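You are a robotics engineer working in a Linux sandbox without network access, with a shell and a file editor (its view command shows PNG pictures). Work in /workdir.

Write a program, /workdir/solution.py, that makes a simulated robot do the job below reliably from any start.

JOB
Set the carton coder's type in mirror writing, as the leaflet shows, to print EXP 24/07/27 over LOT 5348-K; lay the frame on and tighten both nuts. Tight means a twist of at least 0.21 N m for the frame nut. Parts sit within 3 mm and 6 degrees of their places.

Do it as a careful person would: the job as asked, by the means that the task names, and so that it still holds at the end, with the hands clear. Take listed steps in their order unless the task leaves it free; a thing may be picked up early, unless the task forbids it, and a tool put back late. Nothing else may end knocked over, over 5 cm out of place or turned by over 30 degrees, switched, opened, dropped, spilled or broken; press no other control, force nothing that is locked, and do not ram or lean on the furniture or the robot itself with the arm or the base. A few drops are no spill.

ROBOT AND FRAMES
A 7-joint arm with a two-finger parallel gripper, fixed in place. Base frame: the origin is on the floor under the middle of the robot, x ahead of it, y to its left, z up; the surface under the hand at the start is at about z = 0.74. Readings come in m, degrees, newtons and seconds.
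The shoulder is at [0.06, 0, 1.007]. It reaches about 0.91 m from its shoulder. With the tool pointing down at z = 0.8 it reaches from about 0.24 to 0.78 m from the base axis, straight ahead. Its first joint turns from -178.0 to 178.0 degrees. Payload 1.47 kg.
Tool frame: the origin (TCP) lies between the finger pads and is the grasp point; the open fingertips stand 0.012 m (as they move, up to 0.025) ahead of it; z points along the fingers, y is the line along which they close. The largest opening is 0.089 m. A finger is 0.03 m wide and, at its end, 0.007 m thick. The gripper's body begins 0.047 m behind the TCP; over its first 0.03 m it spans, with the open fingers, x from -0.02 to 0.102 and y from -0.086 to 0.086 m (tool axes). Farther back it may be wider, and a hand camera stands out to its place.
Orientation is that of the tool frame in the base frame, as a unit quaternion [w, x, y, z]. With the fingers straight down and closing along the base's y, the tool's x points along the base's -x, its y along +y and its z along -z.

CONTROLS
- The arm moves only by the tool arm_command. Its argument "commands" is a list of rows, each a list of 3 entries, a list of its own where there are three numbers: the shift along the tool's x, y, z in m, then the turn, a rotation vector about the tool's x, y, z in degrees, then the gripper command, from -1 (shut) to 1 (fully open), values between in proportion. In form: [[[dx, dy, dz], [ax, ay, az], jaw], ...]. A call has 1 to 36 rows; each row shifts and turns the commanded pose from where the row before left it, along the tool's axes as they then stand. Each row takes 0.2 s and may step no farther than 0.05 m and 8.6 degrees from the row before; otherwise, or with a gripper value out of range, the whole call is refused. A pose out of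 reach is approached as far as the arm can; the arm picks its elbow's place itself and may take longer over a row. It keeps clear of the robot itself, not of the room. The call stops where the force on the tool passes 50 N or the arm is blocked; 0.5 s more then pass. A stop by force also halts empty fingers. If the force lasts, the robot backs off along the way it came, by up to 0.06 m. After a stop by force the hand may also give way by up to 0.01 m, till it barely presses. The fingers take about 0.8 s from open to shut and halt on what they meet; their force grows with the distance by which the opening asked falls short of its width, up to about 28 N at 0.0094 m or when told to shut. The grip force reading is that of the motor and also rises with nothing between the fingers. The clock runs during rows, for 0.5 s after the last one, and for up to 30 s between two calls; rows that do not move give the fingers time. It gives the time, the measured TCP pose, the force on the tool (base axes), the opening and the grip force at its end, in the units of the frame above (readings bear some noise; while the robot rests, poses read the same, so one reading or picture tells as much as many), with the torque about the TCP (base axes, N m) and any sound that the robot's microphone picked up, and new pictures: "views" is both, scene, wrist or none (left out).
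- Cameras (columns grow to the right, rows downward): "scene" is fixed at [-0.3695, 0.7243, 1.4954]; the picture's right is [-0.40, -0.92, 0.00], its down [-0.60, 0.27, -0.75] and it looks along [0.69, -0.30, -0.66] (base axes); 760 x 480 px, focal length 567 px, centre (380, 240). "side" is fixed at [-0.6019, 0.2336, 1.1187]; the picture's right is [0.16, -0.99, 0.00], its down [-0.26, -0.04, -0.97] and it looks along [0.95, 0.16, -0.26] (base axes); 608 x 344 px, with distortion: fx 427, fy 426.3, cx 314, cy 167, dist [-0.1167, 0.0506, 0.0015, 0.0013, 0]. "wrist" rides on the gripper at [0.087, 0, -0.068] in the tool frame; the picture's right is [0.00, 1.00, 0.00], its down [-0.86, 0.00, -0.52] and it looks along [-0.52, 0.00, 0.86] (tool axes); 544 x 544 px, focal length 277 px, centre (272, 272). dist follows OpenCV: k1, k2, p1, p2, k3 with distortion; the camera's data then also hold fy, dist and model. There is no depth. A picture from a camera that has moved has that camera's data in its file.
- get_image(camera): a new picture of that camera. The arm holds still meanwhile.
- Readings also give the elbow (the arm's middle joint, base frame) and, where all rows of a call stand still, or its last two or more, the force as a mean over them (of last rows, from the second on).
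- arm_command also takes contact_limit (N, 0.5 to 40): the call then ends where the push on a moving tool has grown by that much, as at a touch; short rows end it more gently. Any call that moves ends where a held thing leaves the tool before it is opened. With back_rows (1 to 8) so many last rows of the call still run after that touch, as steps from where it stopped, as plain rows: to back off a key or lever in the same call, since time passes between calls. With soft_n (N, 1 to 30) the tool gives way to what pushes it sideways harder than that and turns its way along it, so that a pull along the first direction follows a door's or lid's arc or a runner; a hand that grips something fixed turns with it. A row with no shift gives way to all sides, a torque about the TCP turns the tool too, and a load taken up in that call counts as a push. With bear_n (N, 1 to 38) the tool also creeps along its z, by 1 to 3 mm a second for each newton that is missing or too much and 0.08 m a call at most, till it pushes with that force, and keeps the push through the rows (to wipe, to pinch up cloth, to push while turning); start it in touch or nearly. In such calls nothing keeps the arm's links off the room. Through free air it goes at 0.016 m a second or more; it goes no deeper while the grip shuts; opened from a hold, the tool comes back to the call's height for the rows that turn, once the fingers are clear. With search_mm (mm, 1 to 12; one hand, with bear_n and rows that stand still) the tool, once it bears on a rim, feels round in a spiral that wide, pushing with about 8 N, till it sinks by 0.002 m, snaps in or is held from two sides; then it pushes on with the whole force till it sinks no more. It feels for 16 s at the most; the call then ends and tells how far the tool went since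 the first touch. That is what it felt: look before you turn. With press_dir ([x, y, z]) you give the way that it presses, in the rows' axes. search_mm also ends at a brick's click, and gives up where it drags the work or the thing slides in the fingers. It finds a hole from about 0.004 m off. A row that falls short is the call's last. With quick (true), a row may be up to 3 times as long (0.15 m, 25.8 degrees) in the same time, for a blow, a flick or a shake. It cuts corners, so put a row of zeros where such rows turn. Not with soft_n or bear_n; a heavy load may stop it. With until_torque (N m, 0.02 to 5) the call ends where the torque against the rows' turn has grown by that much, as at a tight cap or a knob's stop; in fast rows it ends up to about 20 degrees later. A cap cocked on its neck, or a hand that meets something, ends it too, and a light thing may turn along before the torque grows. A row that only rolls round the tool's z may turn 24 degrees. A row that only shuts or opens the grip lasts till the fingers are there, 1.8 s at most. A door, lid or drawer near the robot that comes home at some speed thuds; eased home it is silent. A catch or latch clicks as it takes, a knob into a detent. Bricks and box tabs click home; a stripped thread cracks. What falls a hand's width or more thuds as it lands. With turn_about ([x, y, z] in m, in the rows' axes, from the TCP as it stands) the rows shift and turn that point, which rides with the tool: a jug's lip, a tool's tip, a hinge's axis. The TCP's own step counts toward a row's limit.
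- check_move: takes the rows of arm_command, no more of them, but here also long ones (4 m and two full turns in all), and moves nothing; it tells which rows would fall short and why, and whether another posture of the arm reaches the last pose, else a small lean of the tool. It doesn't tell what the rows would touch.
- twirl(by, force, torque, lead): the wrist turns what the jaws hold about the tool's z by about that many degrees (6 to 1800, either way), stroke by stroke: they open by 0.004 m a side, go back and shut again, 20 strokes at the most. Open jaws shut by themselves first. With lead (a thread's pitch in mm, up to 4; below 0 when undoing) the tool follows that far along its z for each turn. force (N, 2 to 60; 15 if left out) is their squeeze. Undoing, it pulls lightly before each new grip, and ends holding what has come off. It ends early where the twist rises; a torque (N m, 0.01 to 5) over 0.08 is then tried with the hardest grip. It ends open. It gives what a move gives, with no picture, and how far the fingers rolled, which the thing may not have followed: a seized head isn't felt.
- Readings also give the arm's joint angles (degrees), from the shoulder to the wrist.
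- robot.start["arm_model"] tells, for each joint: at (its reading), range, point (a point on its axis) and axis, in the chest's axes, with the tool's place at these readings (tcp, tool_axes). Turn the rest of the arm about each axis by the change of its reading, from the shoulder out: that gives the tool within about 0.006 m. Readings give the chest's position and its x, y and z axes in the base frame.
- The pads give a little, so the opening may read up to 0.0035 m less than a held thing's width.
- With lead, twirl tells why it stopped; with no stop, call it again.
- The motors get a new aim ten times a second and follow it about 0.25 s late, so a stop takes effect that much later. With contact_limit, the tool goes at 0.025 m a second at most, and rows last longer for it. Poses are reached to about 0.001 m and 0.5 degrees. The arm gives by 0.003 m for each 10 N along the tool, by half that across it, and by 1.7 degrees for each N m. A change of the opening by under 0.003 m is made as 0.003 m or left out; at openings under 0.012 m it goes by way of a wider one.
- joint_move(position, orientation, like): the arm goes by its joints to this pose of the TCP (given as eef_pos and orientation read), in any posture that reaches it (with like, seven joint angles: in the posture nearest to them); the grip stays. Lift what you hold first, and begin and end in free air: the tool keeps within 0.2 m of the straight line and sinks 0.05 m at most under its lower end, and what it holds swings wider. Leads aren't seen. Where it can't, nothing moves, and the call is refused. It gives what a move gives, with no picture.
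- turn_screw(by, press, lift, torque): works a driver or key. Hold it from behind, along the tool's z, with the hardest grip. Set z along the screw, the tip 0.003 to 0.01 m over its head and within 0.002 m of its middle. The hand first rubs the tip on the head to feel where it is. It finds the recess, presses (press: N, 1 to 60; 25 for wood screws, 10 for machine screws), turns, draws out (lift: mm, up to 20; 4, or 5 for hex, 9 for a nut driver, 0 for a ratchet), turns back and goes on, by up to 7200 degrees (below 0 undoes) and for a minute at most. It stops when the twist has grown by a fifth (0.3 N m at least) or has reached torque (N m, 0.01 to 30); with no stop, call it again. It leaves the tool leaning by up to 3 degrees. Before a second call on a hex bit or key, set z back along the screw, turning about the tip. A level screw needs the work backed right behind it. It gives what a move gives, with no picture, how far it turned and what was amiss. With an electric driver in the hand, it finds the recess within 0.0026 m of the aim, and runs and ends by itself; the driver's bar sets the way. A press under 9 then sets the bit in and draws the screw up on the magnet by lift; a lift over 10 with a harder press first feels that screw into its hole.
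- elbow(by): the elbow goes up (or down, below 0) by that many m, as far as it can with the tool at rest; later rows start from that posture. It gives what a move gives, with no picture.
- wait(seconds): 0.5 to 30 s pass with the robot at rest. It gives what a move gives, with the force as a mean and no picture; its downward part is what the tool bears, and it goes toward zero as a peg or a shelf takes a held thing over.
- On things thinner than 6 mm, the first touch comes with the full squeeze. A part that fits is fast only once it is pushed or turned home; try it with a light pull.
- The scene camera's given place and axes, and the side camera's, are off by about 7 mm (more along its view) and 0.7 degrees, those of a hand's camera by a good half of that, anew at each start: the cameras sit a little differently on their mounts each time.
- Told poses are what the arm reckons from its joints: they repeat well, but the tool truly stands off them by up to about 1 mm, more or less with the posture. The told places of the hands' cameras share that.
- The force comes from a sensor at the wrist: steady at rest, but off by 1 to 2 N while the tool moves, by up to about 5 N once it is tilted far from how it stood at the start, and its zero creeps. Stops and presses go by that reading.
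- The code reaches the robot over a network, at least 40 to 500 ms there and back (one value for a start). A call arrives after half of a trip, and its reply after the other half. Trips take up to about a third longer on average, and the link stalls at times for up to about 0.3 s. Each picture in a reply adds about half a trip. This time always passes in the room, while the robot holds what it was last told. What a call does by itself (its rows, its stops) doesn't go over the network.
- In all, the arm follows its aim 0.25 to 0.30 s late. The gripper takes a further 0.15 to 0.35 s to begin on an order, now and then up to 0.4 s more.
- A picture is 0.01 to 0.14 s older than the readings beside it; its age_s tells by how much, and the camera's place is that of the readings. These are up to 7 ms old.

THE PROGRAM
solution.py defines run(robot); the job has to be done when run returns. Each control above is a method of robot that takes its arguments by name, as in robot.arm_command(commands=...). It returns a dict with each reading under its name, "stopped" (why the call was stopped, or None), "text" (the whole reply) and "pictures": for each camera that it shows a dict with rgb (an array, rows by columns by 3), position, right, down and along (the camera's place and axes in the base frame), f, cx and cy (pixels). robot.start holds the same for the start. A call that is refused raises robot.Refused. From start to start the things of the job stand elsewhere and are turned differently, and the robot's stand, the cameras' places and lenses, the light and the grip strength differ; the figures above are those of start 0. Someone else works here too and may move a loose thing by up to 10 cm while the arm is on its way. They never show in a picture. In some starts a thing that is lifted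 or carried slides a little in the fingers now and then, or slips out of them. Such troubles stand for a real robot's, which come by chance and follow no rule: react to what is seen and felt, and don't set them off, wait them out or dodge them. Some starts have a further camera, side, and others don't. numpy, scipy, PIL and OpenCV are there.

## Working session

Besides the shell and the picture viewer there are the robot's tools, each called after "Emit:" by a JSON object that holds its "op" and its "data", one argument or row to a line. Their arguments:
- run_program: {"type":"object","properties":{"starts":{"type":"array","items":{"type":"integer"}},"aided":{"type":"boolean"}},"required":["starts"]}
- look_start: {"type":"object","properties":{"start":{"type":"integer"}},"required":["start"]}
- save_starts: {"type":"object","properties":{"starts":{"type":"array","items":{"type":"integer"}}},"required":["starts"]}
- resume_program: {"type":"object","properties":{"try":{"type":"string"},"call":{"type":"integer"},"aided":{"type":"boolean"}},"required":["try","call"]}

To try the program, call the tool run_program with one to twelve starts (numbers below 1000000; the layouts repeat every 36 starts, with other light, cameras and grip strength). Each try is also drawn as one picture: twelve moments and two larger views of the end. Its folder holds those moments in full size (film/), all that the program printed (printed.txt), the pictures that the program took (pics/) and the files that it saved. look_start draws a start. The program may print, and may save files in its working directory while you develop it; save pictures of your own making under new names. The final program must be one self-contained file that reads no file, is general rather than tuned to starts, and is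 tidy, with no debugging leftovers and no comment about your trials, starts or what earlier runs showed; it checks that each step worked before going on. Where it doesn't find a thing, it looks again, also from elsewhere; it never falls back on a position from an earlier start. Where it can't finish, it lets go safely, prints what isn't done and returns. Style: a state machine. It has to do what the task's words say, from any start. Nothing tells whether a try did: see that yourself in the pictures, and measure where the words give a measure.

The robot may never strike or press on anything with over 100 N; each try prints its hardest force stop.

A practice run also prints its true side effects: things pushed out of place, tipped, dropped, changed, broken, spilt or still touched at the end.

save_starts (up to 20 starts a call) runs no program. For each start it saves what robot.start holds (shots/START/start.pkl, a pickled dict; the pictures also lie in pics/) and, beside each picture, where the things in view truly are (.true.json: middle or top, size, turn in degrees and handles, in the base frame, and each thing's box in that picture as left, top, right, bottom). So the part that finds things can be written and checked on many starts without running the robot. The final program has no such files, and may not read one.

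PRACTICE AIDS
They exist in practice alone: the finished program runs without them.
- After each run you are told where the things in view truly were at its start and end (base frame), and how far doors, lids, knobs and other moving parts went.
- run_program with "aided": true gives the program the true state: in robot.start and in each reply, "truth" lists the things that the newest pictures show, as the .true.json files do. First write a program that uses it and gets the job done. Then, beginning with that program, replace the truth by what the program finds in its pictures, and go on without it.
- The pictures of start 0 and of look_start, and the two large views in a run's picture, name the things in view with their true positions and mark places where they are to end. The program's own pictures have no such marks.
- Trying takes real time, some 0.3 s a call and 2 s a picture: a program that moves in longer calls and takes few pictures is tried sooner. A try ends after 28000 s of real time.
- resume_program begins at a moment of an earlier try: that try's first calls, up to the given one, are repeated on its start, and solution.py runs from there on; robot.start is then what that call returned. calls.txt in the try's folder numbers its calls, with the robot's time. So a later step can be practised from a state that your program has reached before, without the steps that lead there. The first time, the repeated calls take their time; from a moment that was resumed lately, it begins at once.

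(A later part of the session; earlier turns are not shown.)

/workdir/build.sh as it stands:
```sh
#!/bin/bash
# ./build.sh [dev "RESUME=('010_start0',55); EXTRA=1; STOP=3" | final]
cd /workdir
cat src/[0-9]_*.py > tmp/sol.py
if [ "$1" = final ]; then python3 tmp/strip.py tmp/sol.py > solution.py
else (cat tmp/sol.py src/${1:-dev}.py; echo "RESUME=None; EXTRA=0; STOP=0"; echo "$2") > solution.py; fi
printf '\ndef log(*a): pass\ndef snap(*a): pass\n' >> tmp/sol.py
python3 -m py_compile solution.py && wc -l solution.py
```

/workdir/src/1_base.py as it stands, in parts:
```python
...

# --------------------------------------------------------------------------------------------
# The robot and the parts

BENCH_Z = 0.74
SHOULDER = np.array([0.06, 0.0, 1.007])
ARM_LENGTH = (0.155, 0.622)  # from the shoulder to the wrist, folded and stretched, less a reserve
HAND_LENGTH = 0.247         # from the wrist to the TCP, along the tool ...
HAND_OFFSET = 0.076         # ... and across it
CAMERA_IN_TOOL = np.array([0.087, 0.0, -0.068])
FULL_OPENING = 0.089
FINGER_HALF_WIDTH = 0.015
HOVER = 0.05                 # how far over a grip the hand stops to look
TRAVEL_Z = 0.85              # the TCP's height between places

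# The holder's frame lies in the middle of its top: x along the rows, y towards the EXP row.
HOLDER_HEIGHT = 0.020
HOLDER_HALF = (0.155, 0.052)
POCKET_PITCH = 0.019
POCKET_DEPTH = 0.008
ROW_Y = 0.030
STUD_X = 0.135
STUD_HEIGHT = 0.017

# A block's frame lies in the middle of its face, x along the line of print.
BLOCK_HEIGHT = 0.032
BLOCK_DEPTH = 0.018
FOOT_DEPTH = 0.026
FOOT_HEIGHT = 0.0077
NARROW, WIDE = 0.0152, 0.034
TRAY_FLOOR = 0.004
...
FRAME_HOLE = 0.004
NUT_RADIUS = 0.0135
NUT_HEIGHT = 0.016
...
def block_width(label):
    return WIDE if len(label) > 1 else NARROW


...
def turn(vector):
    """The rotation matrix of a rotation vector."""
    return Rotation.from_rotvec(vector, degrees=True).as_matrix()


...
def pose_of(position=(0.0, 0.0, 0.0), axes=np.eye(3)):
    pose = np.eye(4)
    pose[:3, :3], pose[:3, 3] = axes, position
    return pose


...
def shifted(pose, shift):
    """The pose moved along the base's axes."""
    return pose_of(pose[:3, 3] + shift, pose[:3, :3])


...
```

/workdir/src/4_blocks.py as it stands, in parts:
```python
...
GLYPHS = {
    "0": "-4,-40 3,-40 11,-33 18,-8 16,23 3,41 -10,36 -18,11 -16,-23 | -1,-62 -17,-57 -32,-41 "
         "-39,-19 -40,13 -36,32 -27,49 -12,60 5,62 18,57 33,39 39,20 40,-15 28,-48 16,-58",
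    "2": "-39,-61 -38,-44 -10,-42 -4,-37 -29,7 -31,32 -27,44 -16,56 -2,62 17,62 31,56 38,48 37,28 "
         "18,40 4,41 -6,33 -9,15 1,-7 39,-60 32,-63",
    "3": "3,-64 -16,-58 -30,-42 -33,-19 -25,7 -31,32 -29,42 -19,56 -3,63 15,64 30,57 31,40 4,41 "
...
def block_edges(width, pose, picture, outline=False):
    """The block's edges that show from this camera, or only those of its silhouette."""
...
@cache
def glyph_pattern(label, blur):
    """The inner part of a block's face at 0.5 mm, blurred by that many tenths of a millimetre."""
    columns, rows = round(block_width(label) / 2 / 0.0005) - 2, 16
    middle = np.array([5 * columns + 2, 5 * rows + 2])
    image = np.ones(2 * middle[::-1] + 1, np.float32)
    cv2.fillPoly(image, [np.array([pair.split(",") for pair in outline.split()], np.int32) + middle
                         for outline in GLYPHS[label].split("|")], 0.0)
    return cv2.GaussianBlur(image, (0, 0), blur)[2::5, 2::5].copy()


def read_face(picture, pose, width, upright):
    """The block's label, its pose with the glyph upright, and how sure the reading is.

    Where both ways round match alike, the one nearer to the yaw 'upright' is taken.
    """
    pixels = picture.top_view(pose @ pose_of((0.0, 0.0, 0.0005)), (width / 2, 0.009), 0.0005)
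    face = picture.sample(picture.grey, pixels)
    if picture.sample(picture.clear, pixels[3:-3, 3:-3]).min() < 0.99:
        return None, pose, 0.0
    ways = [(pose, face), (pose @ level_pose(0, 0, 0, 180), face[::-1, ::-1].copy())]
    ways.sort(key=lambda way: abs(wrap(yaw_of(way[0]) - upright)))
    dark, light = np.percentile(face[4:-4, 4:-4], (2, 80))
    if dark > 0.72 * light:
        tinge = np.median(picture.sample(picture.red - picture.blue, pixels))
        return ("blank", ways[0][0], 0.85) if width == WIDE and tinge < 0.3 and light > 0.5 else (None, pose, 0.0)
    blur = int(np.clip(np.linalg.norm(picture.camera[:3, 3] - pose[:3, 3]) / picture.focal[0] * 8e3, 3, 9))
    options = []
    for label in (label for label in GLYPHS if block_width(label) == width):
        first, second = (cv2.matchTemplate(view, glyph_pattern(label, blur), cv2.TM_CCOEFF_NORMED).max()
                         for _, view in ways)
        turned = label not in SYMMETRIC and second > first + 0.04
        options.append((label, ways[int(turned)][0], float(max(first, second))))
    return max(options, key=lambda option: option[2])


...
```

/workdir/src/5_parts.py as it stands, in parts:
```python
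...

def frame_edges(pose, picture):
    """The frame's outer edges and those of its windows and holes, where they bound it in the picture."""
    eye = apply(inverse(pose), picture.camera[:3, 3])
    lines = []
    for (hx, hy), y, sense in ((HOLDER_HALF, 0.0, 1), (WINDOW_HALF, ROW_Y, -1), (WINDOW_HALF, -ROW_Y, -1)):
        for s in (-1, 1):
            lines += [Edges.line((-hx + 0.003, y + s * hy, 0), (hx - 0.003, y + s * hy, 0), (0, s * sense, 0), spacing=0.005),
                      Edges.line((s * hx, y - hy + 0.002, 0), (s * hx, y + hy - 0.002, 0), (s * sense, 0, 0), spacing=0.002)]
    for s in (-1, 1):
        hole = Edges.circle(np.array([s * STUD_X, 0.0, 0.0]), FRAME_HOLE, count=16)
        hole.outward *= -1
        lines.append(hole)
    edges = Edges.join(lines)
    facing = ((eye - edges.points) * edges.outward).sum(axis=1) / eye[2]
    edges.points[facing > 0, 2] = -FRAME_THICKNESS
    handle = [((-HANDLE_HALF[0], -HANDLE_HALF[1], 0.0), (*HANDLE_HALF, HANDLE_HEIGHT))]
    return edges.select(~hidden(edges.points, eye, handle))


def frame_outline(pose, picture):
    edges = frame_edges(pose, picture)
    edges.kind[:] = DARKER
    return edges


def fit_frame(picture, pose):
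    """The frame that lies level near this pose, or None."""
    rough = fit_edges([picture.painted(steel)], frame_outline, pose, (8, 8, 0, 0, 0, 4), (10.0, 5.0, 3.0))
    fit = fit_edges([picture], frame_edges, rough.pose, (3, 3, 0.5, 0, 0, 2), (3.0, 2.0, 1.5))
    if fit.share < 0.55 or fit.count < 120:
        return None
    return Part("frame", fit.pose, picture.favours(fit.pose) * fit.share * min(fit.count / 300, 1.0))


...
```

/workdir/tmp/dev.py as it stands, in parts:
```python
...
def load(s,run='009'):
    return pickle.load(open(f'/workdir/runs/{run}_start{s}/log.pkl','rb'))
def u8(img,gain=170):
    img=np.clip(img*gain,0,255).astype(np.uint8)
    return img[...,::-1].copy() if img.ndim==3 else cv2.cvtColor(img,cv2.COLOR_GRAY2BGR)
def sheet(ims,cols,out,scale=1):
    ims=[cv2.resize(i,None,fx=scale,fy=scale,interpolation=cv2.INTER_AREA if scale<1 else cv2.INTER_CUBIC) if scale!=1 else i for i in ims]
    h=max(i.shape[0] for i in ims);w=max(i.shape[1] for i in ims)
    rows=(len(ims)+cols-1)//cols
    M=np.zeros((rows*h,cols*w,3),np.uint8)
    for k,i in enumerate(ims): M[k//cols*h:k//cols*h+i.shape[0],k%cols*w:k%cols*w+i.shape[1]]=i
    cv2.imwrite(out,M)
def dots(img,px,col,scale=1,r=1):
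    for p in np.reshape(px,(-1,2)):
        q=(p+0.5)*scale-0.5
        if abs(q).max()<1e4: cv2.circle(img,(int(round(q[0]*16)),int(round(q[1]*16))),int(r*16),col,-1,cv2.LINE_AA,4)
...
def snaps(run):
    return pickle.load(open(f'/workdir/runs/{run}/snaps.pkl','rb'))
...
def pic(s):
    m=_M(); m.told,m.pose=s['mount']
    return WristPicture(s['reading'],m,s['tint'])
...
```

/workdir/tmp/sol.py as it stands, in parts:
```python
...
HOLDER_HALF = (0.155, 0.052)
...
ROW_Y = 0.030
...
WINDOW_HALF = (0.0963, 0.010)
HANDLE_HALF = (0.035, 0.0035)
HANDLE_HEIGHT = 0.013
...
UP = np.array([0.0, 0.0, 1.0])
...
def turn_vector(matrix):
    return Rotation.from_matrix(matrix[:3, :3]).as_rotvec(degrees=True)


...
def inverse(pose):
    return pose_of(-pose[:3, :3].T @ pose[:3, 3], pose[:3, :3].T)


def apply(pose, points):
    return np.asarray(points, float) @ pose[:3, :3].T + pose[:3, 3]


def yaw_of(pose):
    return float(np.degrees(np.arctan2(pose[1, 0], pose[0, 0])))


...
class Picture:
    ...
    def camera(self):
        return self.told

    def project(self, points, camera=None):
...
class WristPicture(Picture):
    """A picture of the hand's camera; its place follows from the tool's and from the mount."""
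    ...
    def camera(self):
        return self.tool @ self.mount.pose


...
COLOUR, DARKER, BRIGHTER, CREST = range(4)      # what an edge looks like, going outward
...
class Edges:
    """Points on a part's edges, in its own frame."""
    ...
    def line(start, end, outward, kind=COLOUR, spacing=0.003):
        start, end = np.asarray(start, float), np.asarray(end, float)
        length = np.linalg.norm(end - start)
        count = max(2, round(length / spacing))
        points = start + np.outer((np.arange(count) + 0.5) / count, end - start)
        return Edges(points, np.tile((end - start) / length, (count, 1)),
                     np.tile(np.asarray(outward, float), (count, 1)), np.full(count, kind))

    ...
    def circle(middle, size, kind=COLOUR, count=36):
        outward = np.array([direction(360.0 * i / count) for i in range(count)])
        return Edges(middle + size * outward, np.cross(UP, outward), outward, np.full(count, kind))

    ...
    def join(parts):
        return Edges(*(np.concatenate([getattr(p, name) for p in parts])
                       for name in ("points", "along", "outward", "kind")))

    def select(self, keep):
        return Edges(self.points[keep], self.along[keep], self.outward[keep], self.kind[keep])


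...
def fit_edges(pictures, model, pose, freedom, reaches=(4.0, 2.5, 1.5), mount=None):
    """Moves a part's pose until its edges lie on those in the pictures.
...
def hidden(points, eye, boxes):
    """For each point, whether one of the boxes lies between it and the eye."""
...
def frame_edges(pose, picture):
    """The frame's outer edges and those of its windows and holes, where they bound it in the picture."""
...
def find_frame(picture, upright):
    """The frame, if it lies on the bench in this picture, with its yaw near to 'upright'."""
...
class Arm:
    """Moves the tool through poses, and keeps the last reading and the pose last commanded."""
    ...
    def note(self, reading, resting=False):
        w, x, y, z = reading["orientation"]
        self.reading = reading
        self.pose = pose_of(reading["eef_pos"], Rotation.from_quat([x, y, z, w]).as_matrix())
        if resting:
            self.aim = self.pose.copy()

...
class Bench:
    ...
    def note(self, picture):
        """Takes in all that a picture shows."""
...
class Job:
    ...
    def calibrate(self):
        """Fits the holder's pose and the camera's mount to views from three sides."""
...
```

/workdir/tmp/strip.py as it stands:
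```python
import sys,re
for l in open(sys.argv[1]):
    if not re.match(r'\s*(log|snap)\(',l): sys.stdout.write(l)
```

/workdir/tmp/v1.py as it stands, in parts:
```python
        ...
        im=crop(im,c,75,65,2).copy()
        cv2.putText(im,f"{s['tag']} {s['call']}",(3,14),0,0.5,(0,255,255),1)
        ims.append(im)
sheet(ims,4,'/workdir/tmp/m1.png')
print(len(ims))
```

Emit:
{"op": "resume_program", "data": {
  "try": "012_start3",
  "call": 292
}}

```text
start 3: the program ran to its end; ended at 755 s after 2 calls; force stops 0; side effects: dc nut is still touched; picture: runs/014_start3/film.png
truly, at the start (base frame, m): expiry word type block middle [0.323, -0.064, 0.757], turned 120.0 degrees; figure two type block middle [0.215, -0.422, 0.761], turned -138.0 degrees; figure four type block middle [0.296, -0.437, 0.761], turned -138.0 degrees; slash type block middle [0.592, -0.003, 0.761], turned -139.0 degrees; figure nought type block middle [0.127, -0.324, 0.761], turned -138.0 degrees; figure seven type block middle [0.716, -0.071, 0.761], turned -139.0 degrees; slash type block middle [0.549, 0.047, 0.761], turned -139.0 degrees; figure two type block middle [0.635, -0.053, 0.761], turned -139.0 degrees; figure seven type block middle [0.259, -0.471, 0.761], turned -138.0 degrees; lot word type block middle [0.413, 0.003, 0.757], turned 121.0 degrees; figure five type block middle [0.164, -0.29, 0.761], turned -138.0 degrees; figure three type block middle [0.208, -0.339, 0.761], turned -138.0 degrees; figure four type block middle [0.678, -0.103, 0.761], turned -139.0 degrees; figure eight type block middle [0.673, -0.02, 0.761], turned -139.0 degrees; dash type block middle [0.587, 0.08, 0.761], turned -139.0 degrees; letter k type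 block middle [0.252, -0.388, 0.761], turned -138.0 degrees
truly, at the end (base frame, m): expiry word type block middle [0.399, -0.274, 0.769], turned -135.0 degrees; figure two type block middle [0.501, -0.173, 0.769], turned -135.0 degrees; figure four type block middle [0.404, -0.184, 0.769], turned -136.0 degrees; slash type block middle [0.447, -0.227, 0.769], turned -135.0 degrees; figure nought type block middle [0.46, -0.213, 0.769], turned -135.0 degrees; figure seven type block middle [0.474, -0.2, 0.769], turned -135.0 degrees; slash type block middle [0.487, -0.186, 0.769], turned -135.0 degrees; figure two type block middle [0.42, -0.253, 0.769], turned -135.0 degrees; figure seven type block middle [0.514, -0.159, 0.769], turned -135.0 degrees; lot word type block middle [0.357, -0.231, 0.769], turned -135.0 degrees; figure five type block middle [0.377, -0.211, 0.769], turned -135.0 degrees; figure three type block middle [0.391, -0.197, 0.769], turned -135.0 degrees; figure four type block middle [0.433, -0.24, 0.769], turned -135.0 degrees; figure eight type block middle [0.418, -0.17, 0.769], turned -135.0 degrees; dash type block middle [0.431, -0.157, 0.769], turned -135.0 degrees; letter k type block middle [0.445, -0.144, 0.769], turned -135.0 degrees
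start [0. 0. 0.] [0. 0. 0.] [0.8, 0.1, -0.4] [-0.02, 0.1, 0.02] clock: 751.3 / mean force: [0.75, 0.06, -0.37]
search [-0.6  0.   5.5] [ 0.    0.   -0.11] [1.6, 0.2, 0.3] [-0.04, 0.07, 0.02] clock: 754.0 / mean force: [-0.85, 0.63, 5.72] / the tool went since the first touch: [-0.001, 0.0002, -0.0052] / stopped in row 5: it sank and bears again, or is held from two sides; the commanded pose is now the measured one
still [-0.6  0.   5.5] [ 0.    0.   -0.11] [1.1, 0.2, -0.1] [-0.02, 0.05, 0.03] clock: 755.2 / mean force: [1.15, 0.19, 0.08]
```

```bash
cd /workdir && cat > src/exp2.py <<'E'

def log(*a): pass
def snap(*a): pass
def run(robot):
    arm = Arm(robot); arm.jaw = -1.0
    p0 = arm.pose.copy()
    def show(tag, o):
        arm.note(o)
        extra = [l for l in o["text"].split("\n") if l.split(":")[0] not in ("eef_pos", "orientation", "force", "wrist_torque", "joint angles", "elbow", "joints allow a turn about the tool's z of", "chest position", "chest axes", "mean force")]
        d = inverse(p0) @ arm.pose
        print(tag, (d[:3, 3] * 1e3).round(1), turn_vector(d).round(1), o["joint angles"][6], o["force"], o["wrist_torque"], " / ".join(extra))
        return o
    still = [[0, 0, 0], [0, 0, 0], -1.0]
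    show("search", robot.arm_command(commands=[still] * 5, bear_n=8, search_mm=3))
    for i in range(5):
        o = show("twirl", robot.twirl(by=1800, force=15, torque=0.3, lead=1.0))
        if o["stopped"]: break
    print(list(o.keys()))
    show("shut", robot.arm_command(commands=[still] * 3))
    for i in range(8):
        o = show("turn", robot.arm_command(commands=[[[0, 0, 0], [0, 0, 0.5], -1.0], still, still]))
        if abs(o["wrist_torque"][2]) > 0.27: break
    o = show("turn", robot.arm_command(commands=[[[0, 0, 0], [0, 0, 1.0], -1.0]] * 10, until_torque=0.1))
    show("open", robot.arm_command(commands=[[[0, 0, 0], [0, 0, 0], 0.0]] * 2))
    show("up", robot.arm_command(commands=[[[0, 0, -0.04], [0, 0, 0], 0.0]] * 2, views="wrist"))
E
./build.sh exp2 "BEAR=8"
```

```text
1505 solution.py
```

Emit:
{"op": "resume_program", "data": {
  "try": "012_start3",
  "call": 292
}}

```text
start 3: the program ran to its end; ended at 926 s after 10 calls; force stops 0; side effects: none; picture: runs/015_start3/film.png
truly, at the start (base frame, m): expiry word type block middle [0.323, -0.064, 0.757], turned 120.0 degrees; figure two type block middle [0.215, -0.422, 0.761], turned -138.0 degrees; figure four type block middle [0.296, -0.437, 0.761], turned -138.0 degrees; slash type block middle [0.592, -0.003, 0.761], turned -139.0 degrees; figure nought type block middle [0.127, -0.324, 0.761], turned -138.0 degrees; figure seven type block middle [0.716, -0.071, 0.761], turned -139.0 degrees; slash type block middle [0.549, 0.047, 0.761], turned -139.0 degrees; figure two type block middle [0.635, -0.053, 0.761], turned -139.0 degrees; figure seven type block middle [0.259, -0.471, 0.761], turned -138.0 degrees; lot word type block middle [0.413,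 0.003, 0.757], turned 121.0 degrees; figure five type block middle [0.164, -0.29, 0.761], turned -138.0 degrees; figure three type block middle [0.208, -0.339, 0.761], turned -138.0 degrees; figure four type block middle [0.678, -0.103, 0.761], turned -139.0 degrees; figure eight type block middle [0.673, -0.02, 0.761], turned -139.0 degrees; dash type block middle [0.587, 0.08, 0.761], turned -139.0 degrees; letter k type block middle [0.252, -0.388, 0.761], turned -138.0 degrees
truly, at the end (base frame, m): expiry word type block middle [0.399, -0.274, 0.769], turned -135.0 degrees; figure two type block middle [0.5, -0.173, 0.769], turned -135.0 degrees; figure four type block middle [0.404, -0.184, 0.769], turned -135.0 degrees; slash type block middle [0.446, -0.227, 0.769], turned -135.0 degrees; figure nought type block middle [0.459, -0.213, 0.769], turned -135.0 degrees; figure seven type block middle [0.473, -0.2, 0.769], turned -135.0 degrees; slash type block middle [0.486, -0.186, 0.769], turned -135.0 degrees; figure two type block middle [0.419, -0.254, 0.769], turned -135.0 degrees; figure seven type block middle [0.513, -0.159, 0.769], turned -135.0 degrees; lot word type block middle [0.356, -0.231, 0.769], turned -135.0 degrees; figure five type block middle [0.377, -0.211, 0.769], turned -135.0 degrees; figure three type block middle [0.39, -0.197, 0.769], turned -135.0 degrees; figure four type block middle [0.432, -0.24, 0.769], turned -135.0 degrees; figure eight type block middle [0.417, -0.171, 0.769], turned -135.0 degrees; dash type block middle [0.43, -0.157, 0.769], turned -135.0 degrees; letter k type block middle [0.444, -0.144, 0.769], turned -135.0 degrees
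search [-1.8  0.2  6. ] [0.1 0.7 0. ] -7.3 [1.0, 0.3, 0.3] [-0.01, 0.08, 0.02] clock: 763.0 / width: 0.0272 / grip_force: 25.7 / the tool went since the first touch: [-0.0023, 0.0002, -0.0052] / stopped in row 5: it sank and bears again, or is held from two sides; the commanded pose is now the measured one
twirl [-1.7  0.   8.9] [  -0.2   -0.2 -170.3] 173.1 [0.7, 0.0, -0.3] [-0.01, 0.09, 0.0] clock: 828.0 / width: 0.0412 / grip_force: 0.1 / fingers rolled: 1090.0 / strokes: 7
twirl [-1.4  0.2 11.4] [   0.8   -0.8 -169.8] 175.2 [0.8, 0.1, -0.3] [-0.01, 0.11, 0.0] clock: 891.5 / width: 0.0412 / grip_force: 0.0 / fingers rolled: 900.0 / strokes: 6
twirl [-1.7  0.4 11.8] [-8.000e-01  1.000e-01  1.385e+02] 127.7 [0.7, -0.2, -0.4] [0.03, 0.1, 0.0] clock: 917.1 / width: 0.0412 / grip_force: 0.1 / fingers rolled: 138.0 / strokes: 3 / stopped: the twist at the wrist rose to the torque asked for
['stopped', 'text', 'clock', 'eef_pos', 'orientation', 'force', 'mean force', 'wrist_torque', 'width', 'grip_force', 'joint angles', 'elbow', 'chest position', 'chest axes', 'fingers rolled', 'strokes', 'pictures']
shut [-1.7  0.4 11.8] [-8.000e-01  1.000e-01  1.385e+02] 127.6 [0.8, 0.2, -0.3] [-0.03, 0.02, 0.13] clock: 918.9 / width: 0.0272 / grip_force: 26.0
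turn [-1.6  0.3 11.8] [-8.000e-01  1.000e-01  1.387e+02] 127.7 [0.6, -0.1, -0.2] [-0.08, 0.16, 0.13] clock: 920.3 / width: 0.0272 / grip_force: 26.0
turn [-1.6  0.3 11.8] [ -1.    0.2 138.9] 128.0 [1.0, -0.4, -0.2] [0.15, 0.11, 0.34] clock: 921.7 / width: 0.0272 / grip_force: 25.8
turn [-1.6  0.3 11.8] [-8.000e-01  1.000e-01  1.392e+02] 128.2 [1.0, 0.5, -0.4] [-0.04, 0.07, 0.01] clock: 922.7 / width: 0.0272 / grip_force: 25.9 / stopped in row 2: the torque grew by the amount asked; the commanded pose is now the measured one
open [-1.6  0.3 11.8] [-8.000e-01  1.000e-01  1.391e+02] 128.2 [0.8, -0.1, -0.4] [0.01, 0.11, 0.0] clock: 924.5 / width: 0.0445 / grip_force: 0.1
up [ -1.   -0.3 -67.7] [-8.00e-01  1.00e-01  1.39e+02] 134.3 [0.6, 0.1, -0.3] [0.0, 0.06, 0.0] clock: 925.6 / width: 0.0441 / grip_force: 0.1
```

```bash
cd /workdir
cat > tmp/v2.py <<'E'
from dev import *
ims=[]
S=[s for s in snaps('012_start3') if s['label']=='frame']
for s in S:
    p=pic(s); im=u8(p.rgb)
    pose=p.tool@inverse(s['hold'])
    if s['tag']=='after': pose=s['holder']@s['seat']
    e=frame_edges(pose,p)
    dots(im,p.project(apply(pose,e.points)),(0,0,255),1,0.7)
    f=fit_edges([p],frame_edges,pose,(1,2,4,6,1,1),(6,3,2,1.5))
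    d=inverse(pose)@f.pose
    print(s['tag'],round(f.share,2),f.count,(d[:3,3]*1e3).round(1),turn_vector(d).round(2))
    cv2.putText(im,f"{s['tag']} {s['call']}",(3,14),0,0.5,(0,255,255),1)
    ims.append(im)
sheet(ims,3,'/workdir/tmp/m1.png')
E
cd tmp && python3 v2.py
```

```text
shut 0.62 127 [-0.3 -0.4  0.3] [-0.33 -0.25  0.12]
hover 0.51 105 [ 0.1 -1.1  0.1] [-1.18  0.63 -0.42]
low 0.63 130 [-0.2 -0.8  0.1] [-0.17 -0.11 -0.09]
seated 0.53 108 [ 0.4 -1.  -0.2] [-0.27 -0.12 -0.04]
after 0.77 293 [-0.8 -0.5 -0.1] [-0.08  0.1   0.05]
```

View /workdir/tmp/m1.png

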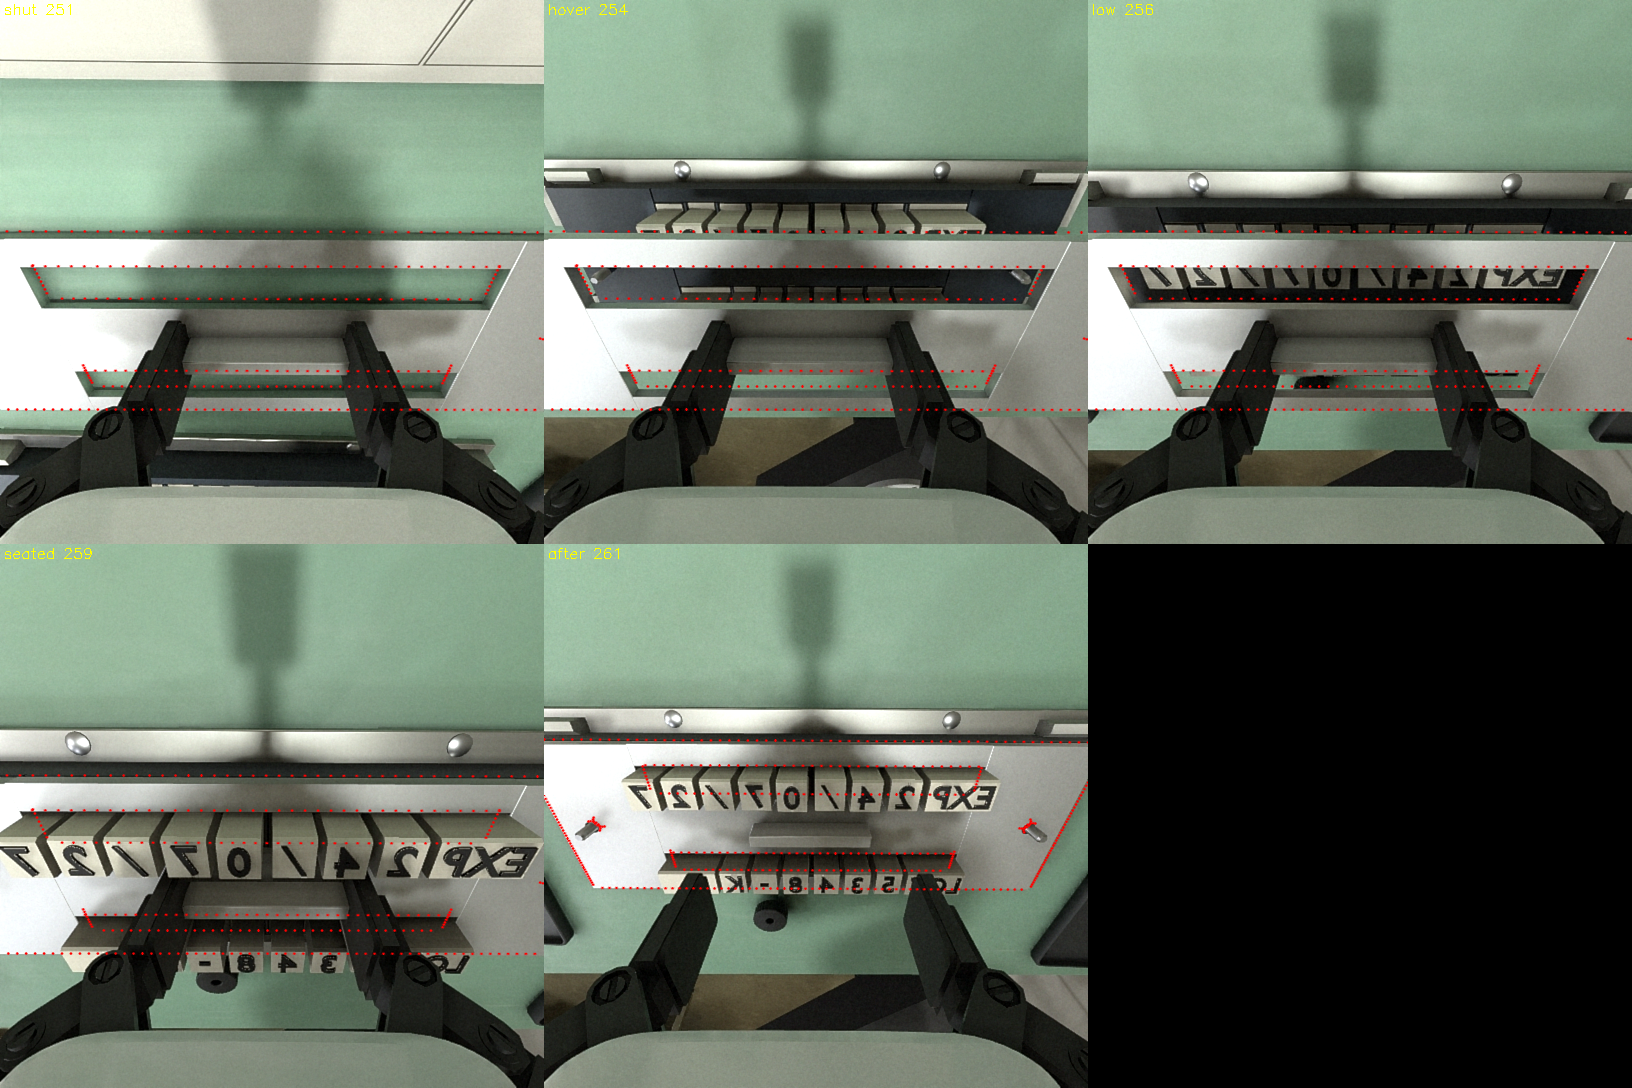

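```bash
cd /workdir/tmp && cat > v2.py <<'E'
from dev import *
ims=[]
S=[s for s in snaps('012_start3') if s['label']=='frame']
for s in S[:2]:
    p=pic(s); k=3; im=cv2.resize(u8(p.rgb,140),None,fx=k,fy=k,interpolation=cv2.INTER_CUBIC)
    pose=p.tool@inverse(s['hold'])
    e=frame_edges(pose,p)
    dots(im,p.project(apply(pose,e.points)),(0,0,255),k,1)
    ims.append(im[215*k:430*k,:280*k])
sheet(ims,2,'/workdir/tmp/m1.png')
E
python3 v2.py
```

```text
(no output)
```

View /workdir/tmp/m1.png

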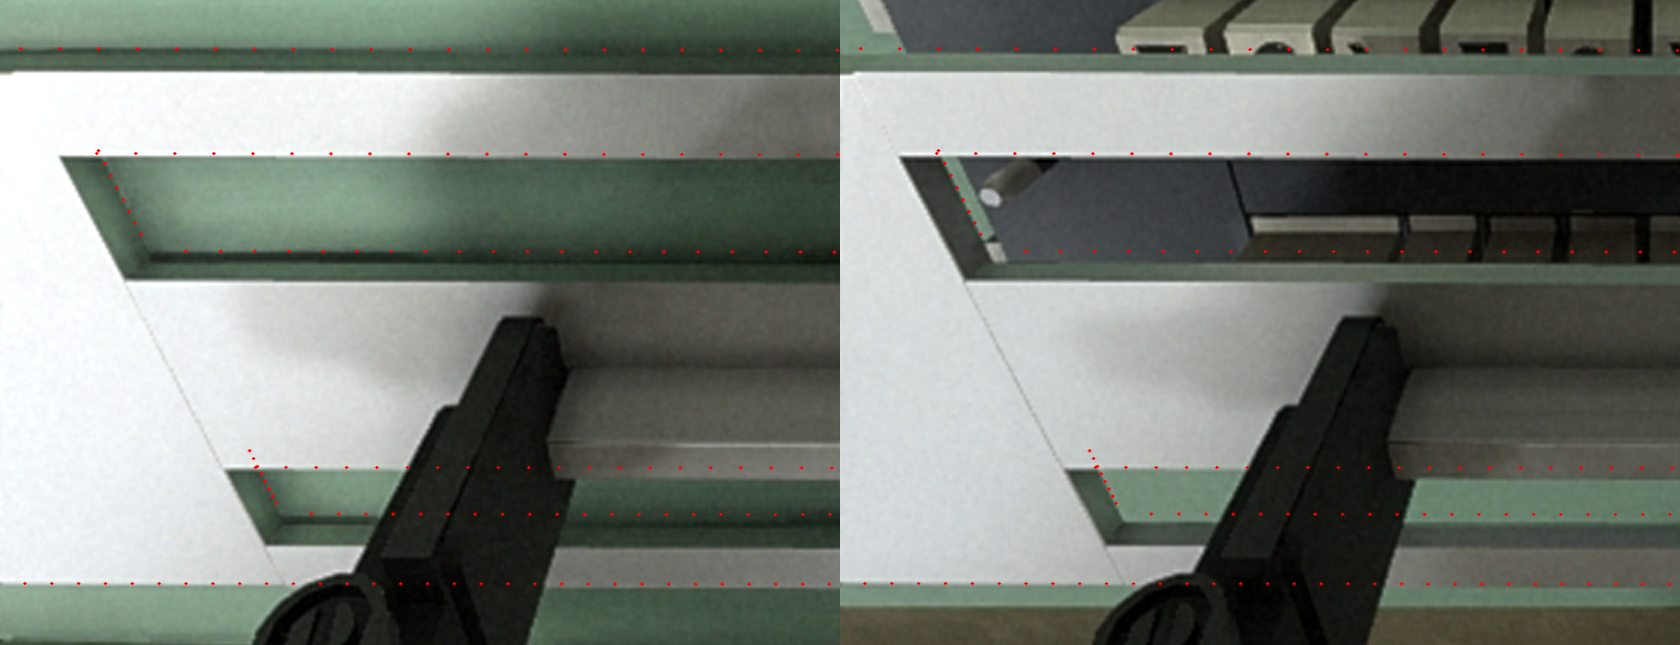

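```bash
cd /workdir/tmp && cat cal.py t2.py | head -70
```

```text
from dev import *
def calibrate(L,verbose=True):
    m=Mount(L[0][1])
    over=WristPicture(L[1][1],m)
    pics=[WristPicture(r,m) for t,r in L if t=='cal']
    c=[spot_holder(Picture(s) if n!='wrist' else WristPicture(L[0][1],m),(0.2,0.1),0.9,0.006) for n,s in L[0][1]['pictures'].items()]
    H,sc=max(c,key=lambda x:x[1])
    H,sc=spot_holder(over,H[:3,3],0.25,0.002)
    t=time.time()
    f0=f1=fit_edges([p.painted(holder_blue) for p in [over]+pics],holder_outline,H,(10,10,0,0,0,3),reaches=(30,16,8,4),mount=m)
    H=right_way_round(f1.pose,pics)
    f2=fit_edges([over]+pics,holder_edges,H,(10,10,2,0,0,3),reaches=(3,2,1.5),mount=m)
    d=inverse(m.told)@m.pose
    if verbose: print('sc %.2f share %.2f %.2f %.2f n %d'%(sc,f0.share,f1.share,f2.share,f2.count),'H',np.round(f2.pose[:3,3]*1e3,1),'%.2f'%yaw_of(f2.pose),'mount',np.round(d[:3,3]*1e3,1),np.round(turn_vector(d),2),'t %.1f'%(time.time()-t),'f',pics[0].focal[0])
    return m,f2.pose,[over]+pics
if __name__=='__main__':
    ims=[]
    for s in [0,3,14,18,28,32,35,7]:
        L=load(s); m,H,pics=calibrate(L)
        if s==0:
            for p in pics[1:]:
                im=cv2.resize(masked(p),None,fx=1.7,fy=1.7,interpolation=cv2.INTER_CUBIC)
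                e=holder_edges(H,p); e=e.select(p.shows(apply(H,e.points)))
                pts,px,n,w=trace(p,H,e,1.5)
                miss=((p.project(apply(H,pts))-px)*n).sum(1)
                dots(im,p.project(apply(H,e.points)),(255,0,0),1.7)
                dots(im,px[abs(miss)<0.8],(0,255,0),1.7); dots(im,px[abs(miss)>=0.8],(0,0,255),1.7)
                ims.append(im)
    sheet(ims,2,'/workdir/tmp/m1.png')
from dev import *
from cal import calibrate
from glyphs import truth
for s in [int(a) for a in sys.argv[1:]]:
    L=load(s); m,H,_=calibrate(L,False); bench=H[2,3]-HOLDER_HEIGHT
    def floor(p,pt):
        q=apply(inverse(H),pt)
        if abs(q[0])<HOLDER_HALF[0] and abs(q[1])<HOLDER_HALF[1]: return H[2,3]
        ring=Edges.circle(np.array([pt[0],pt[1],bench]),0.026).points
        return bench if p.sample(p.mask(green),p.project(ring)[None]).mean()>0.35 else bench+TRAY_FLOOR
    T=truth(L[0][1]); d=dict(T)
    T.append(('A',d['3']@level_pose(0.05,0,0))); T.append(('6',d['-']@level_pose(0,0.066,0)))
    seen=[0]*len(T); other=[]; t=time.time(); bad=[]
    for k,(tag,r) in enumerate(L[1:]):
        p=WristPicture(r,m)
        for b in find_blocks(p,floor,yaw_of(H)):
            i=int(np.argmin([apart(b.pose,B) for _,B in T]))
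            if apart(b.pose,T[i][1])>0.012: other.append((b,k)); continue
            dy=wrap(yaw_of(b.pose)-yaw_of(T[i][1]))
            if b.label!=T[i][0] or abs(dy)>5 or apart(b.pose,T[i][1])>0.003 or abs(b.pose[2,3]-bench-T[i][1][2,3]+.741)>.002: bad.append('%d %s/%s dy%.0f d%.1f z%.0f t%.2f'%(k,T[i][0],b.label,dy,apart(b.pose,T[i][1])*1e3,(b.pose[2,3]-bench)*1e3,b.trust))
            elif tag!='hover': seen[i]+=1
        other+=[(n,k) for n in find_nuts(p,floor)]
        f=find_frame(p,bench)
        if f: other.append((f,k))
    print('==',s,'t %.0f'%(time.time()-t),' '.join('%s:%d'%(l,n) for (l,_),n in zip(T,seen))); print('  bad',bad)
    G=[]
    for b,k in other:
        for g in G:
            if g[0][0].label==b.label and apart(g[0][0].pose,b.pose)<0.015: g.append((b,k)); break
        else: G.append([(b,k)])
    for g in G:
        P=np.array([apply(inverse(H),b.pose[:3,3])*1e3 for b,k in g])
        print('  ',g[0][0].label,len(g),np.round(np.median(P,0)),'sd',np.round(P.std(0),1),'r %.2f'%radius(g[0][0].pose[:3,3]),'trust %.2f'%max(b.trust for b,k in g),[k for b,k in g], np.round([wrap(2*(yaw_of(b.pose)-yaw_of(H)))/2 for b,k in g],1) if g[0][0].label!='nut' else '')
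```

```bash
cd /workdir/tmp && cat > t4.py <<'E'
from dev import *
import sol
from cal import calibrate
def top_edges(pose,picture,dims=None):
    ox,oy,wx,wy,ry=dims or (*HOLDER_HALF,*WINDOW_HALF,ROW_Y)
    eye = apply(inverse(pose), picture.camera[:3, 3])
    lines=[]
    for (hx, hy), y, sense in (((ox,oy), 0.0, 1), ((wx,wy), ry, -1), ((wx,wy), -ry, -1)):
        for s in (-1, 1):
            lines += [Edges.line((-hx + 0.003, y + s * hy, 0), (hx - 0.003, y + s * hy, 0), (0, s * sense, 0), spacing=0.005),
                      Edges.line((s * hx, y - hy + 0.002, 0), (s * hx, y + hy - 0.002, 0), (s * sense, 0, 0), spacing=0.002)]
    edges=Edges.join(lines)
    handle = [((-HANDLE_HALF[0], -HANDLE_HALF[1], 0.0), (*HANDLE_HALF, HANDLE_HEIGHT))]
    return edges.select(~hidden(edges.points+UP*1e-4, eye, handle))
import collections
res=collections.defaultdict(list); ims=[]
for s in [0,3,7,14,18,28,32,35]:
    L=load(s); m,H,_=calibrate(L,False)
    for k,(tag,r) in enumerate(L[1:]):
        p=WristPicture(r,m)
        f=find_frame(p,yaw_of(H))
        if not f: continue
        a=fit_edges([p],frame_edges,f.pose,(3,3,0.5,0,0,2),(3,2,1.5))
        b=fit_edges([p],top_edges,f.pose,(3,3,0.5,0,0,2),(3,2,1.5))
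        print(s,k,tag,'%.2f %d | %.2f %d'%(a.share,a.count,b.share,b.count),(apply(inverse(H),a.pose[:3,3])*1e3).round(1),(apply(inverse(H),b.pose[:3,3])*1e3).round(1),'%.2f %.2f'%(yaw_of(inverse(H)@a.pose),yaw_of(inverse(H)@b.pose)))
E
python3 t4.py
```

```text
0 0 over 0.69 300 | 1.00 402 [ -9.9 171.3 -14.2] [ -9.9 171.1 -14.2] -1.19 -1.20
0 1 cal 0.75 164 | 0.97 202 [ -9.9 173.6 -14.4] [-10.  170.9 -14.5] -1.17 -1.17
0 9 survey 0.97 422 | 1.00 402 [ -9.8 170.8 -14.3] [ -9.8 170.9 -14.4] -1.18 -1.18
3 0 over 0.71 223 | 0.97 289 [ 21.7 152.2 -14.6] [ 21.6 151.7 -14.5] 1.58 1.93
3 4 cal 0.86 203 | 0.94 219 [ 22.  151.5 -13.8] [ 21.9 151.5 -13.8] 1.82 1.93
3 9 survey 0.77 334 | 1.00 402 [ 21.7 151.9 -14. ] [ 21.8 151.9 -14.1] 1.96 1.95
7 0 over 0.59 191 | 0.98 300 [ 17.1 159.7 -15.5] [ 15.8 158.4 -13.8] -5.11 -4.88
7 9 survey 0.84 358 | 0.99 391 [ 17.  157.6 -14.1] [ 17.  157.6 -14.1] -4.94 -4.93
14 0 over 0.79 285 | 0.99 328 [ 15.9 137.6 -14. ] [ 15.9 137.3 -13.9] -1.34 -1.25
14 9 survey 0.77 330 | 0.99 395 [ 15.2 137.4 -13.9] [ 15.3 137.4 -14. ] -1.22 -1.23
18 9 survey 0.85 370 | 0.98 393 [ -2.2 165.4 -14.1] [ -2.2 165.5 -14.1] 4.55 4.53
28 0 over 0.61 135 | 1.00 207 [ 24.6 150.8 -14. ] [ 24.7 149.8 -14.2] 2.35 2.38
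28 4 cal 0.90 228 | 0.96 224 [ 24.9 149.7 -14.4] [ 24.9 149.7 -14.3] 2.31 2.36
28 9 survey 0.77 333 | 1.00 402 [ 25.5 149.9 -14.3] [ 25.5 149.9 -14.3] 2.40 2.40
32 0 over 0.70 305 | 1.00 402 [  7.5 158.2 -14.6] [  7.5 158.2 -14.5] -6.63 -6.64
32 1 cal 0.68 148 | 0.97 200 [  7.6 160.4 -14.4] [  7.3 158.  -14.4] -6.60 -6.59
32 9 survey 0.83 360 | 1.00 402 [  7.5 158.  -14.2] [  7.5 158.  -14.2] -6.61 -6.61
35 0 over 0.71 306 | 1.00 402 [-10.4 155.2 -13.7] [-10.4 155.1 -13.7] 6.89 6.93
35 9 survey 0.80 341 | 0.99 391 [-10.1 155.3 -13.6] [-10.2 155.3 -13.7] 6.93 6.93
```

```bash
cd /workdir && python3 - <<'E'
import re
p='src/5_parts.py'; s=open(p).read()
a=s.index('def frame_edges'); b=s.index('def frame_outline')
s=s[:a]+'''def frame_edges(pose, picture):
    """The edges of the frame's top: its rim, its windows and its holes."""
    lines = []
    for (hx, hy), y, sense in ((HOLDER_HALF, 0.0, 1), (WINDOW_HALF, ROW_Y, -1), (WINDOW_HALF, -ROW_Y, -1)):
        for s in (-1, 1):
            lines += [Edges.line((-hx + 0.003, y + s * hy, 0), (hx - 0.003, y + s * hy, 0), (0, s * sense, 0), spacing=0.005),
                      Edges.line((s * hx, y - hy + 0.002, 0), (s * hx, y + hy - 0.002, 0), (s * sense, 0, 0), spacing=0.002)]
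    for s in (-1, 1):
        hole = Edges.circle(np.array([s * STUD_X, 0.0, 0.0]), FRAME_HOLE, count=8)
        hole.outward *= -1
        lines.append(hole)
    edges = Edges.join(lines)
    handle = [((-HANDLE_HALF[0], -HANDLE_HALF[1], 0.0), (*HANDLE_HALF, HANDLE_HEIGHT))]
    return edges.select(~hidden(edges.points, apply(inverse(pose), picture.camera[:3, 3]), handle))


'''+s[b:]
s=s.replace("if fit.share < 0.55 or fit.count < 120:","if fit.share < 0.7 or fit.count < 120:")
s+='''

# --------------------------------------------------------------------------------------------
# A part in the hand

def held_edges(label, pose, picture):
    """The edges of a block or nut that show in the gap between the fingers."""
    if label == "nut":
        eye = apply(inverse(pose), picture.camera[:3, 3])
        foot = Edges.circle(-UP * NUT_HEIGHT, NUT_RADIUS, COLOUR, 72)
        rim = Edges.circle(np.zeros(3), NUT_RADIUS, COLOUR, 72)
        edges = Edges.join([foot.select(foot.outward @ eye > NUT_RADIUS), rim.select(rim.outward @ eye < 0)])
    else:
        edges = Edges.join([block_edges(block_width(label), pose, picture)] + glyph_edges(label))
    return edges.select(abs(apply(inverse(picture.tool) @ pose, edges.points)[:, 1]) < picture.opening / 2 - 0.002)


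def fit_held(picture, label, pose):
    """The pose of the part in hand, which may have slid down from the one given."""
    if label == "frame":
        starts = [pose @ pose_of(-UP * drop, turn((tilt, 0, 0))) for drop in (0.0, 0.003) for tilt in (0, -5, 5)]
        fits = [fit_edges([picture], frame_edges, start, (0.5, 1.5, 3, 5, 0.5, 0.5), (5.0, 3.0, 1.5)) for start in starts]
    else:
        view = copy(picture)
        view.clear = np.ones_like(picture.clear)
        fits = [fit_edges([view], partial(held_edges, label), shifted(pose, -UP * drop), (0.15, 0.15, 1.5, 0, 0, 0), (2.0, 1.5))
                for drop in np.arange(0.0, 0.009, 0.0015)]
    return max(fits, key=lambda fit: fit.share - 20 * np.linalg.norm(fit.pose[:3, 3] - pose[:3, 3]))
'''
open(p,'w').write(s)
p='src/4_blocks.py'; s=open(p).read()
s=s.replace('''@cache
def glyph_pattern(label, blur):''','''def glyph_outlines(label):
    return [np.array([pair.split(",") for pair in outline.split()], np.int32)
            for outline in GLYPHS.get(label, "").split("|") if outline]


@cache
def glyph_edges(label):
    """The longer straight stretches of a glyph's outline."""
    lines = []
    for outline in glyph_outlines(label):
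        corners = np.column_stack([outline * 1e-4, np.full(len(outline), GLYPH_HEIGHT)])
        lines += [Edges.line(a, b, np.cross(b - a, UP), spacing=0.0017)
                  for a, b in zip(corners, np.roll(corners, -1, axis=0)) if np.linalg.norm(b - a) > 0.0025]
    return lines


@cache
def glyph_pattern(label, blur):''')
s=s.replace('''    cv2.fillPoly(image, [np.array([pair.split(",") for pair in outline.split()], np.int32) + middle
                         for outline in GLYPHS[label].split("|")], 0.0)''','''    cv2.fillPoly(image, [outline + middle for outline in glyph_outlines(label)], 0.0)''')
s=s.replace("pose_of((0.0, 0.0, 0.0005)), (width","pose_of(UP * GLYPH_HEIGHT), (width")
open(p,'w').write(s)
p='src/1_base.py'; s=open(p).read()
s=s.replace("BLOCK_DEPTH = 0.018\n","BLOCK_DEPTH = 0.018\nGLYPH_HEIGHT = 0.0005\n")
open(p,'w').write(s)
E
./build.sh dev >/dev/null; cd tmp; cat > t5.py <<'E'
from dev import *
for run in sys.argv[1:]:
    out=[]
    for s in snaps(run):
        if s['tag'] not in ('shut','hover','low'): continue
        p=pic(s); pose=p.tool@inverse(s['hold']); t=time.time()
        f=fit_held(p,s['label'],pose); d=inverse(pose)@f.pose
        out.append('%s%s %.2f/%d z%.1f'%(s['tag'][0],s['label'],f.share,f.count,d[2,3]*1e3)+(' %s %s'%((d[:3,3]*1e3).round(1),turn_vector(d).round(1)) if s['label']=='frame' else ''))
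    print(run,' | '.join(out), 't %.2f'%(time.time()-t))
E
python3 t5.py 012_start0 012_start14 012_start28 012_start3
```

```text
012_start0 sEXP 0.74/73 z-0.8 | hEXP 0.63/62 z0.2 | s2 0.51/22 z-1.8 | s2 0.57/24 z-0.2 | h2 0.60/25 z-0.4 | s4 0.81/35 z-0.2 | s4 0.52/22 z0.3 | h4 0.50/21 z0.2 | s/ 0.44/19 z-0.8 | h/ 0.60/25 z-0.8 | h/ 0.67/28 z-0.7 | h/ 0.84/36 z-2.9 t 0.04
012_start14 sEXP 0.45/44 z0.0 | hEXP 0.67/65 z0.3 | s2 0.66/27 z-0.0 | h2 0.59/24 z-0.3 | s4 0.68/28 z-0.2 | h4 0.66/27 z-0.2 | h4 0.59/24 z-0.2 | h4 0.63/26 z-0.2 t 0.04
012_start28 sEXP 0.66/64 z0.1 | sEXP 0.67/65 z-0.2 | hEXP 0.68/66 z-0.6 | s2 0.66/27 z-0.6 | h2 0.63/26 z-0.6 | s4 0.71/29 z-0.3 | h4 0.51/21 z-0.4 | s/ 0.57/24 z-0.5 | h/ 0.67/28 z-0.8 | s0 0.60/24 z-0.1 | h0 0.40/16 z-0.1 | s7 0.57/25 z-0.3 | h7 0.55/24 z-0.4 | s/ 0.45/19 z0.0 | h/ 0.74/31 z-0.3 | s2 0.66/27 z-0.4 | h2 0.78/32 z-0.5 | s7 0.50/22 z-0.5 | h7 0.68/30 z-2.9 | h7 0.70/31 z-1.9 | h7 0.66/29 z-2.9 t 0.04
012_start3 sEXP 0.59/58 z-0.5 | hEXP 0.66/65 z0.3 | s2 0.48/20 z-0.2 | h2 0.59/24 z-0.3 | s4 0.74/31 z0.1 | h4 0.69/29 z0.0 | s/ 0.53/23 z0.5 | h/ 0.60/26 z0.2 | s0 0.61/25 z0.1 | h0 0.59/24 z-0.4 | s7 0.73/33 z0.0 | h7 0.62/28 z-0.4 | s/ 0.60/26 z-0.1 | h/ 0.56/24 z-0.1 | s2 0.54/22 z0.2 | h2 0.51/21 z0.0 | s7 0.76/34 z-0.3 | h7 0.67/30 z-0.4 | sLOT 0.55/46 z-1.0 | hLOT 0.72/60 z-1.0 | s5 0.88/35 z-0.4 | h5 0.62/25 z-0.6 | s3 0.80/28 z-0.5 | h3 0.71/25 z-0.7 | s4 0.76/32 z-0.1 | h4 0.81/34 z-0.2 | s8 0.90/26 z0.0 | h8 0.59/17 z-0.0 | s- 0.70/23 z0.4 | h- 0.58/19 z0.1 | sK 0.41/22 z-0.4 | hK 0.57/31 z-0.3 | sblank 0.88/23 z0.1 | hblank 1.00/26 z0.3 | sframe 0.86/170 z-0.2 [-0.2 -1.  -0.2] [-0.5 -0.  -0.1] | hframe 0.84/167 z-0.2 [-0.1 -1.1 -0.2] [-0.4  0.  -0.2] | lframe 0.84/167 z-0.2 [-0.2 -1.  -0.2] [-0.3 -0.  -0.1] |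 snut 0.69/34 z0.2 | hnut 0.51/25 z0.1 | snut 0.60/30 z0.2 | hnut 0.50/25 z0.0 t 0.03
```

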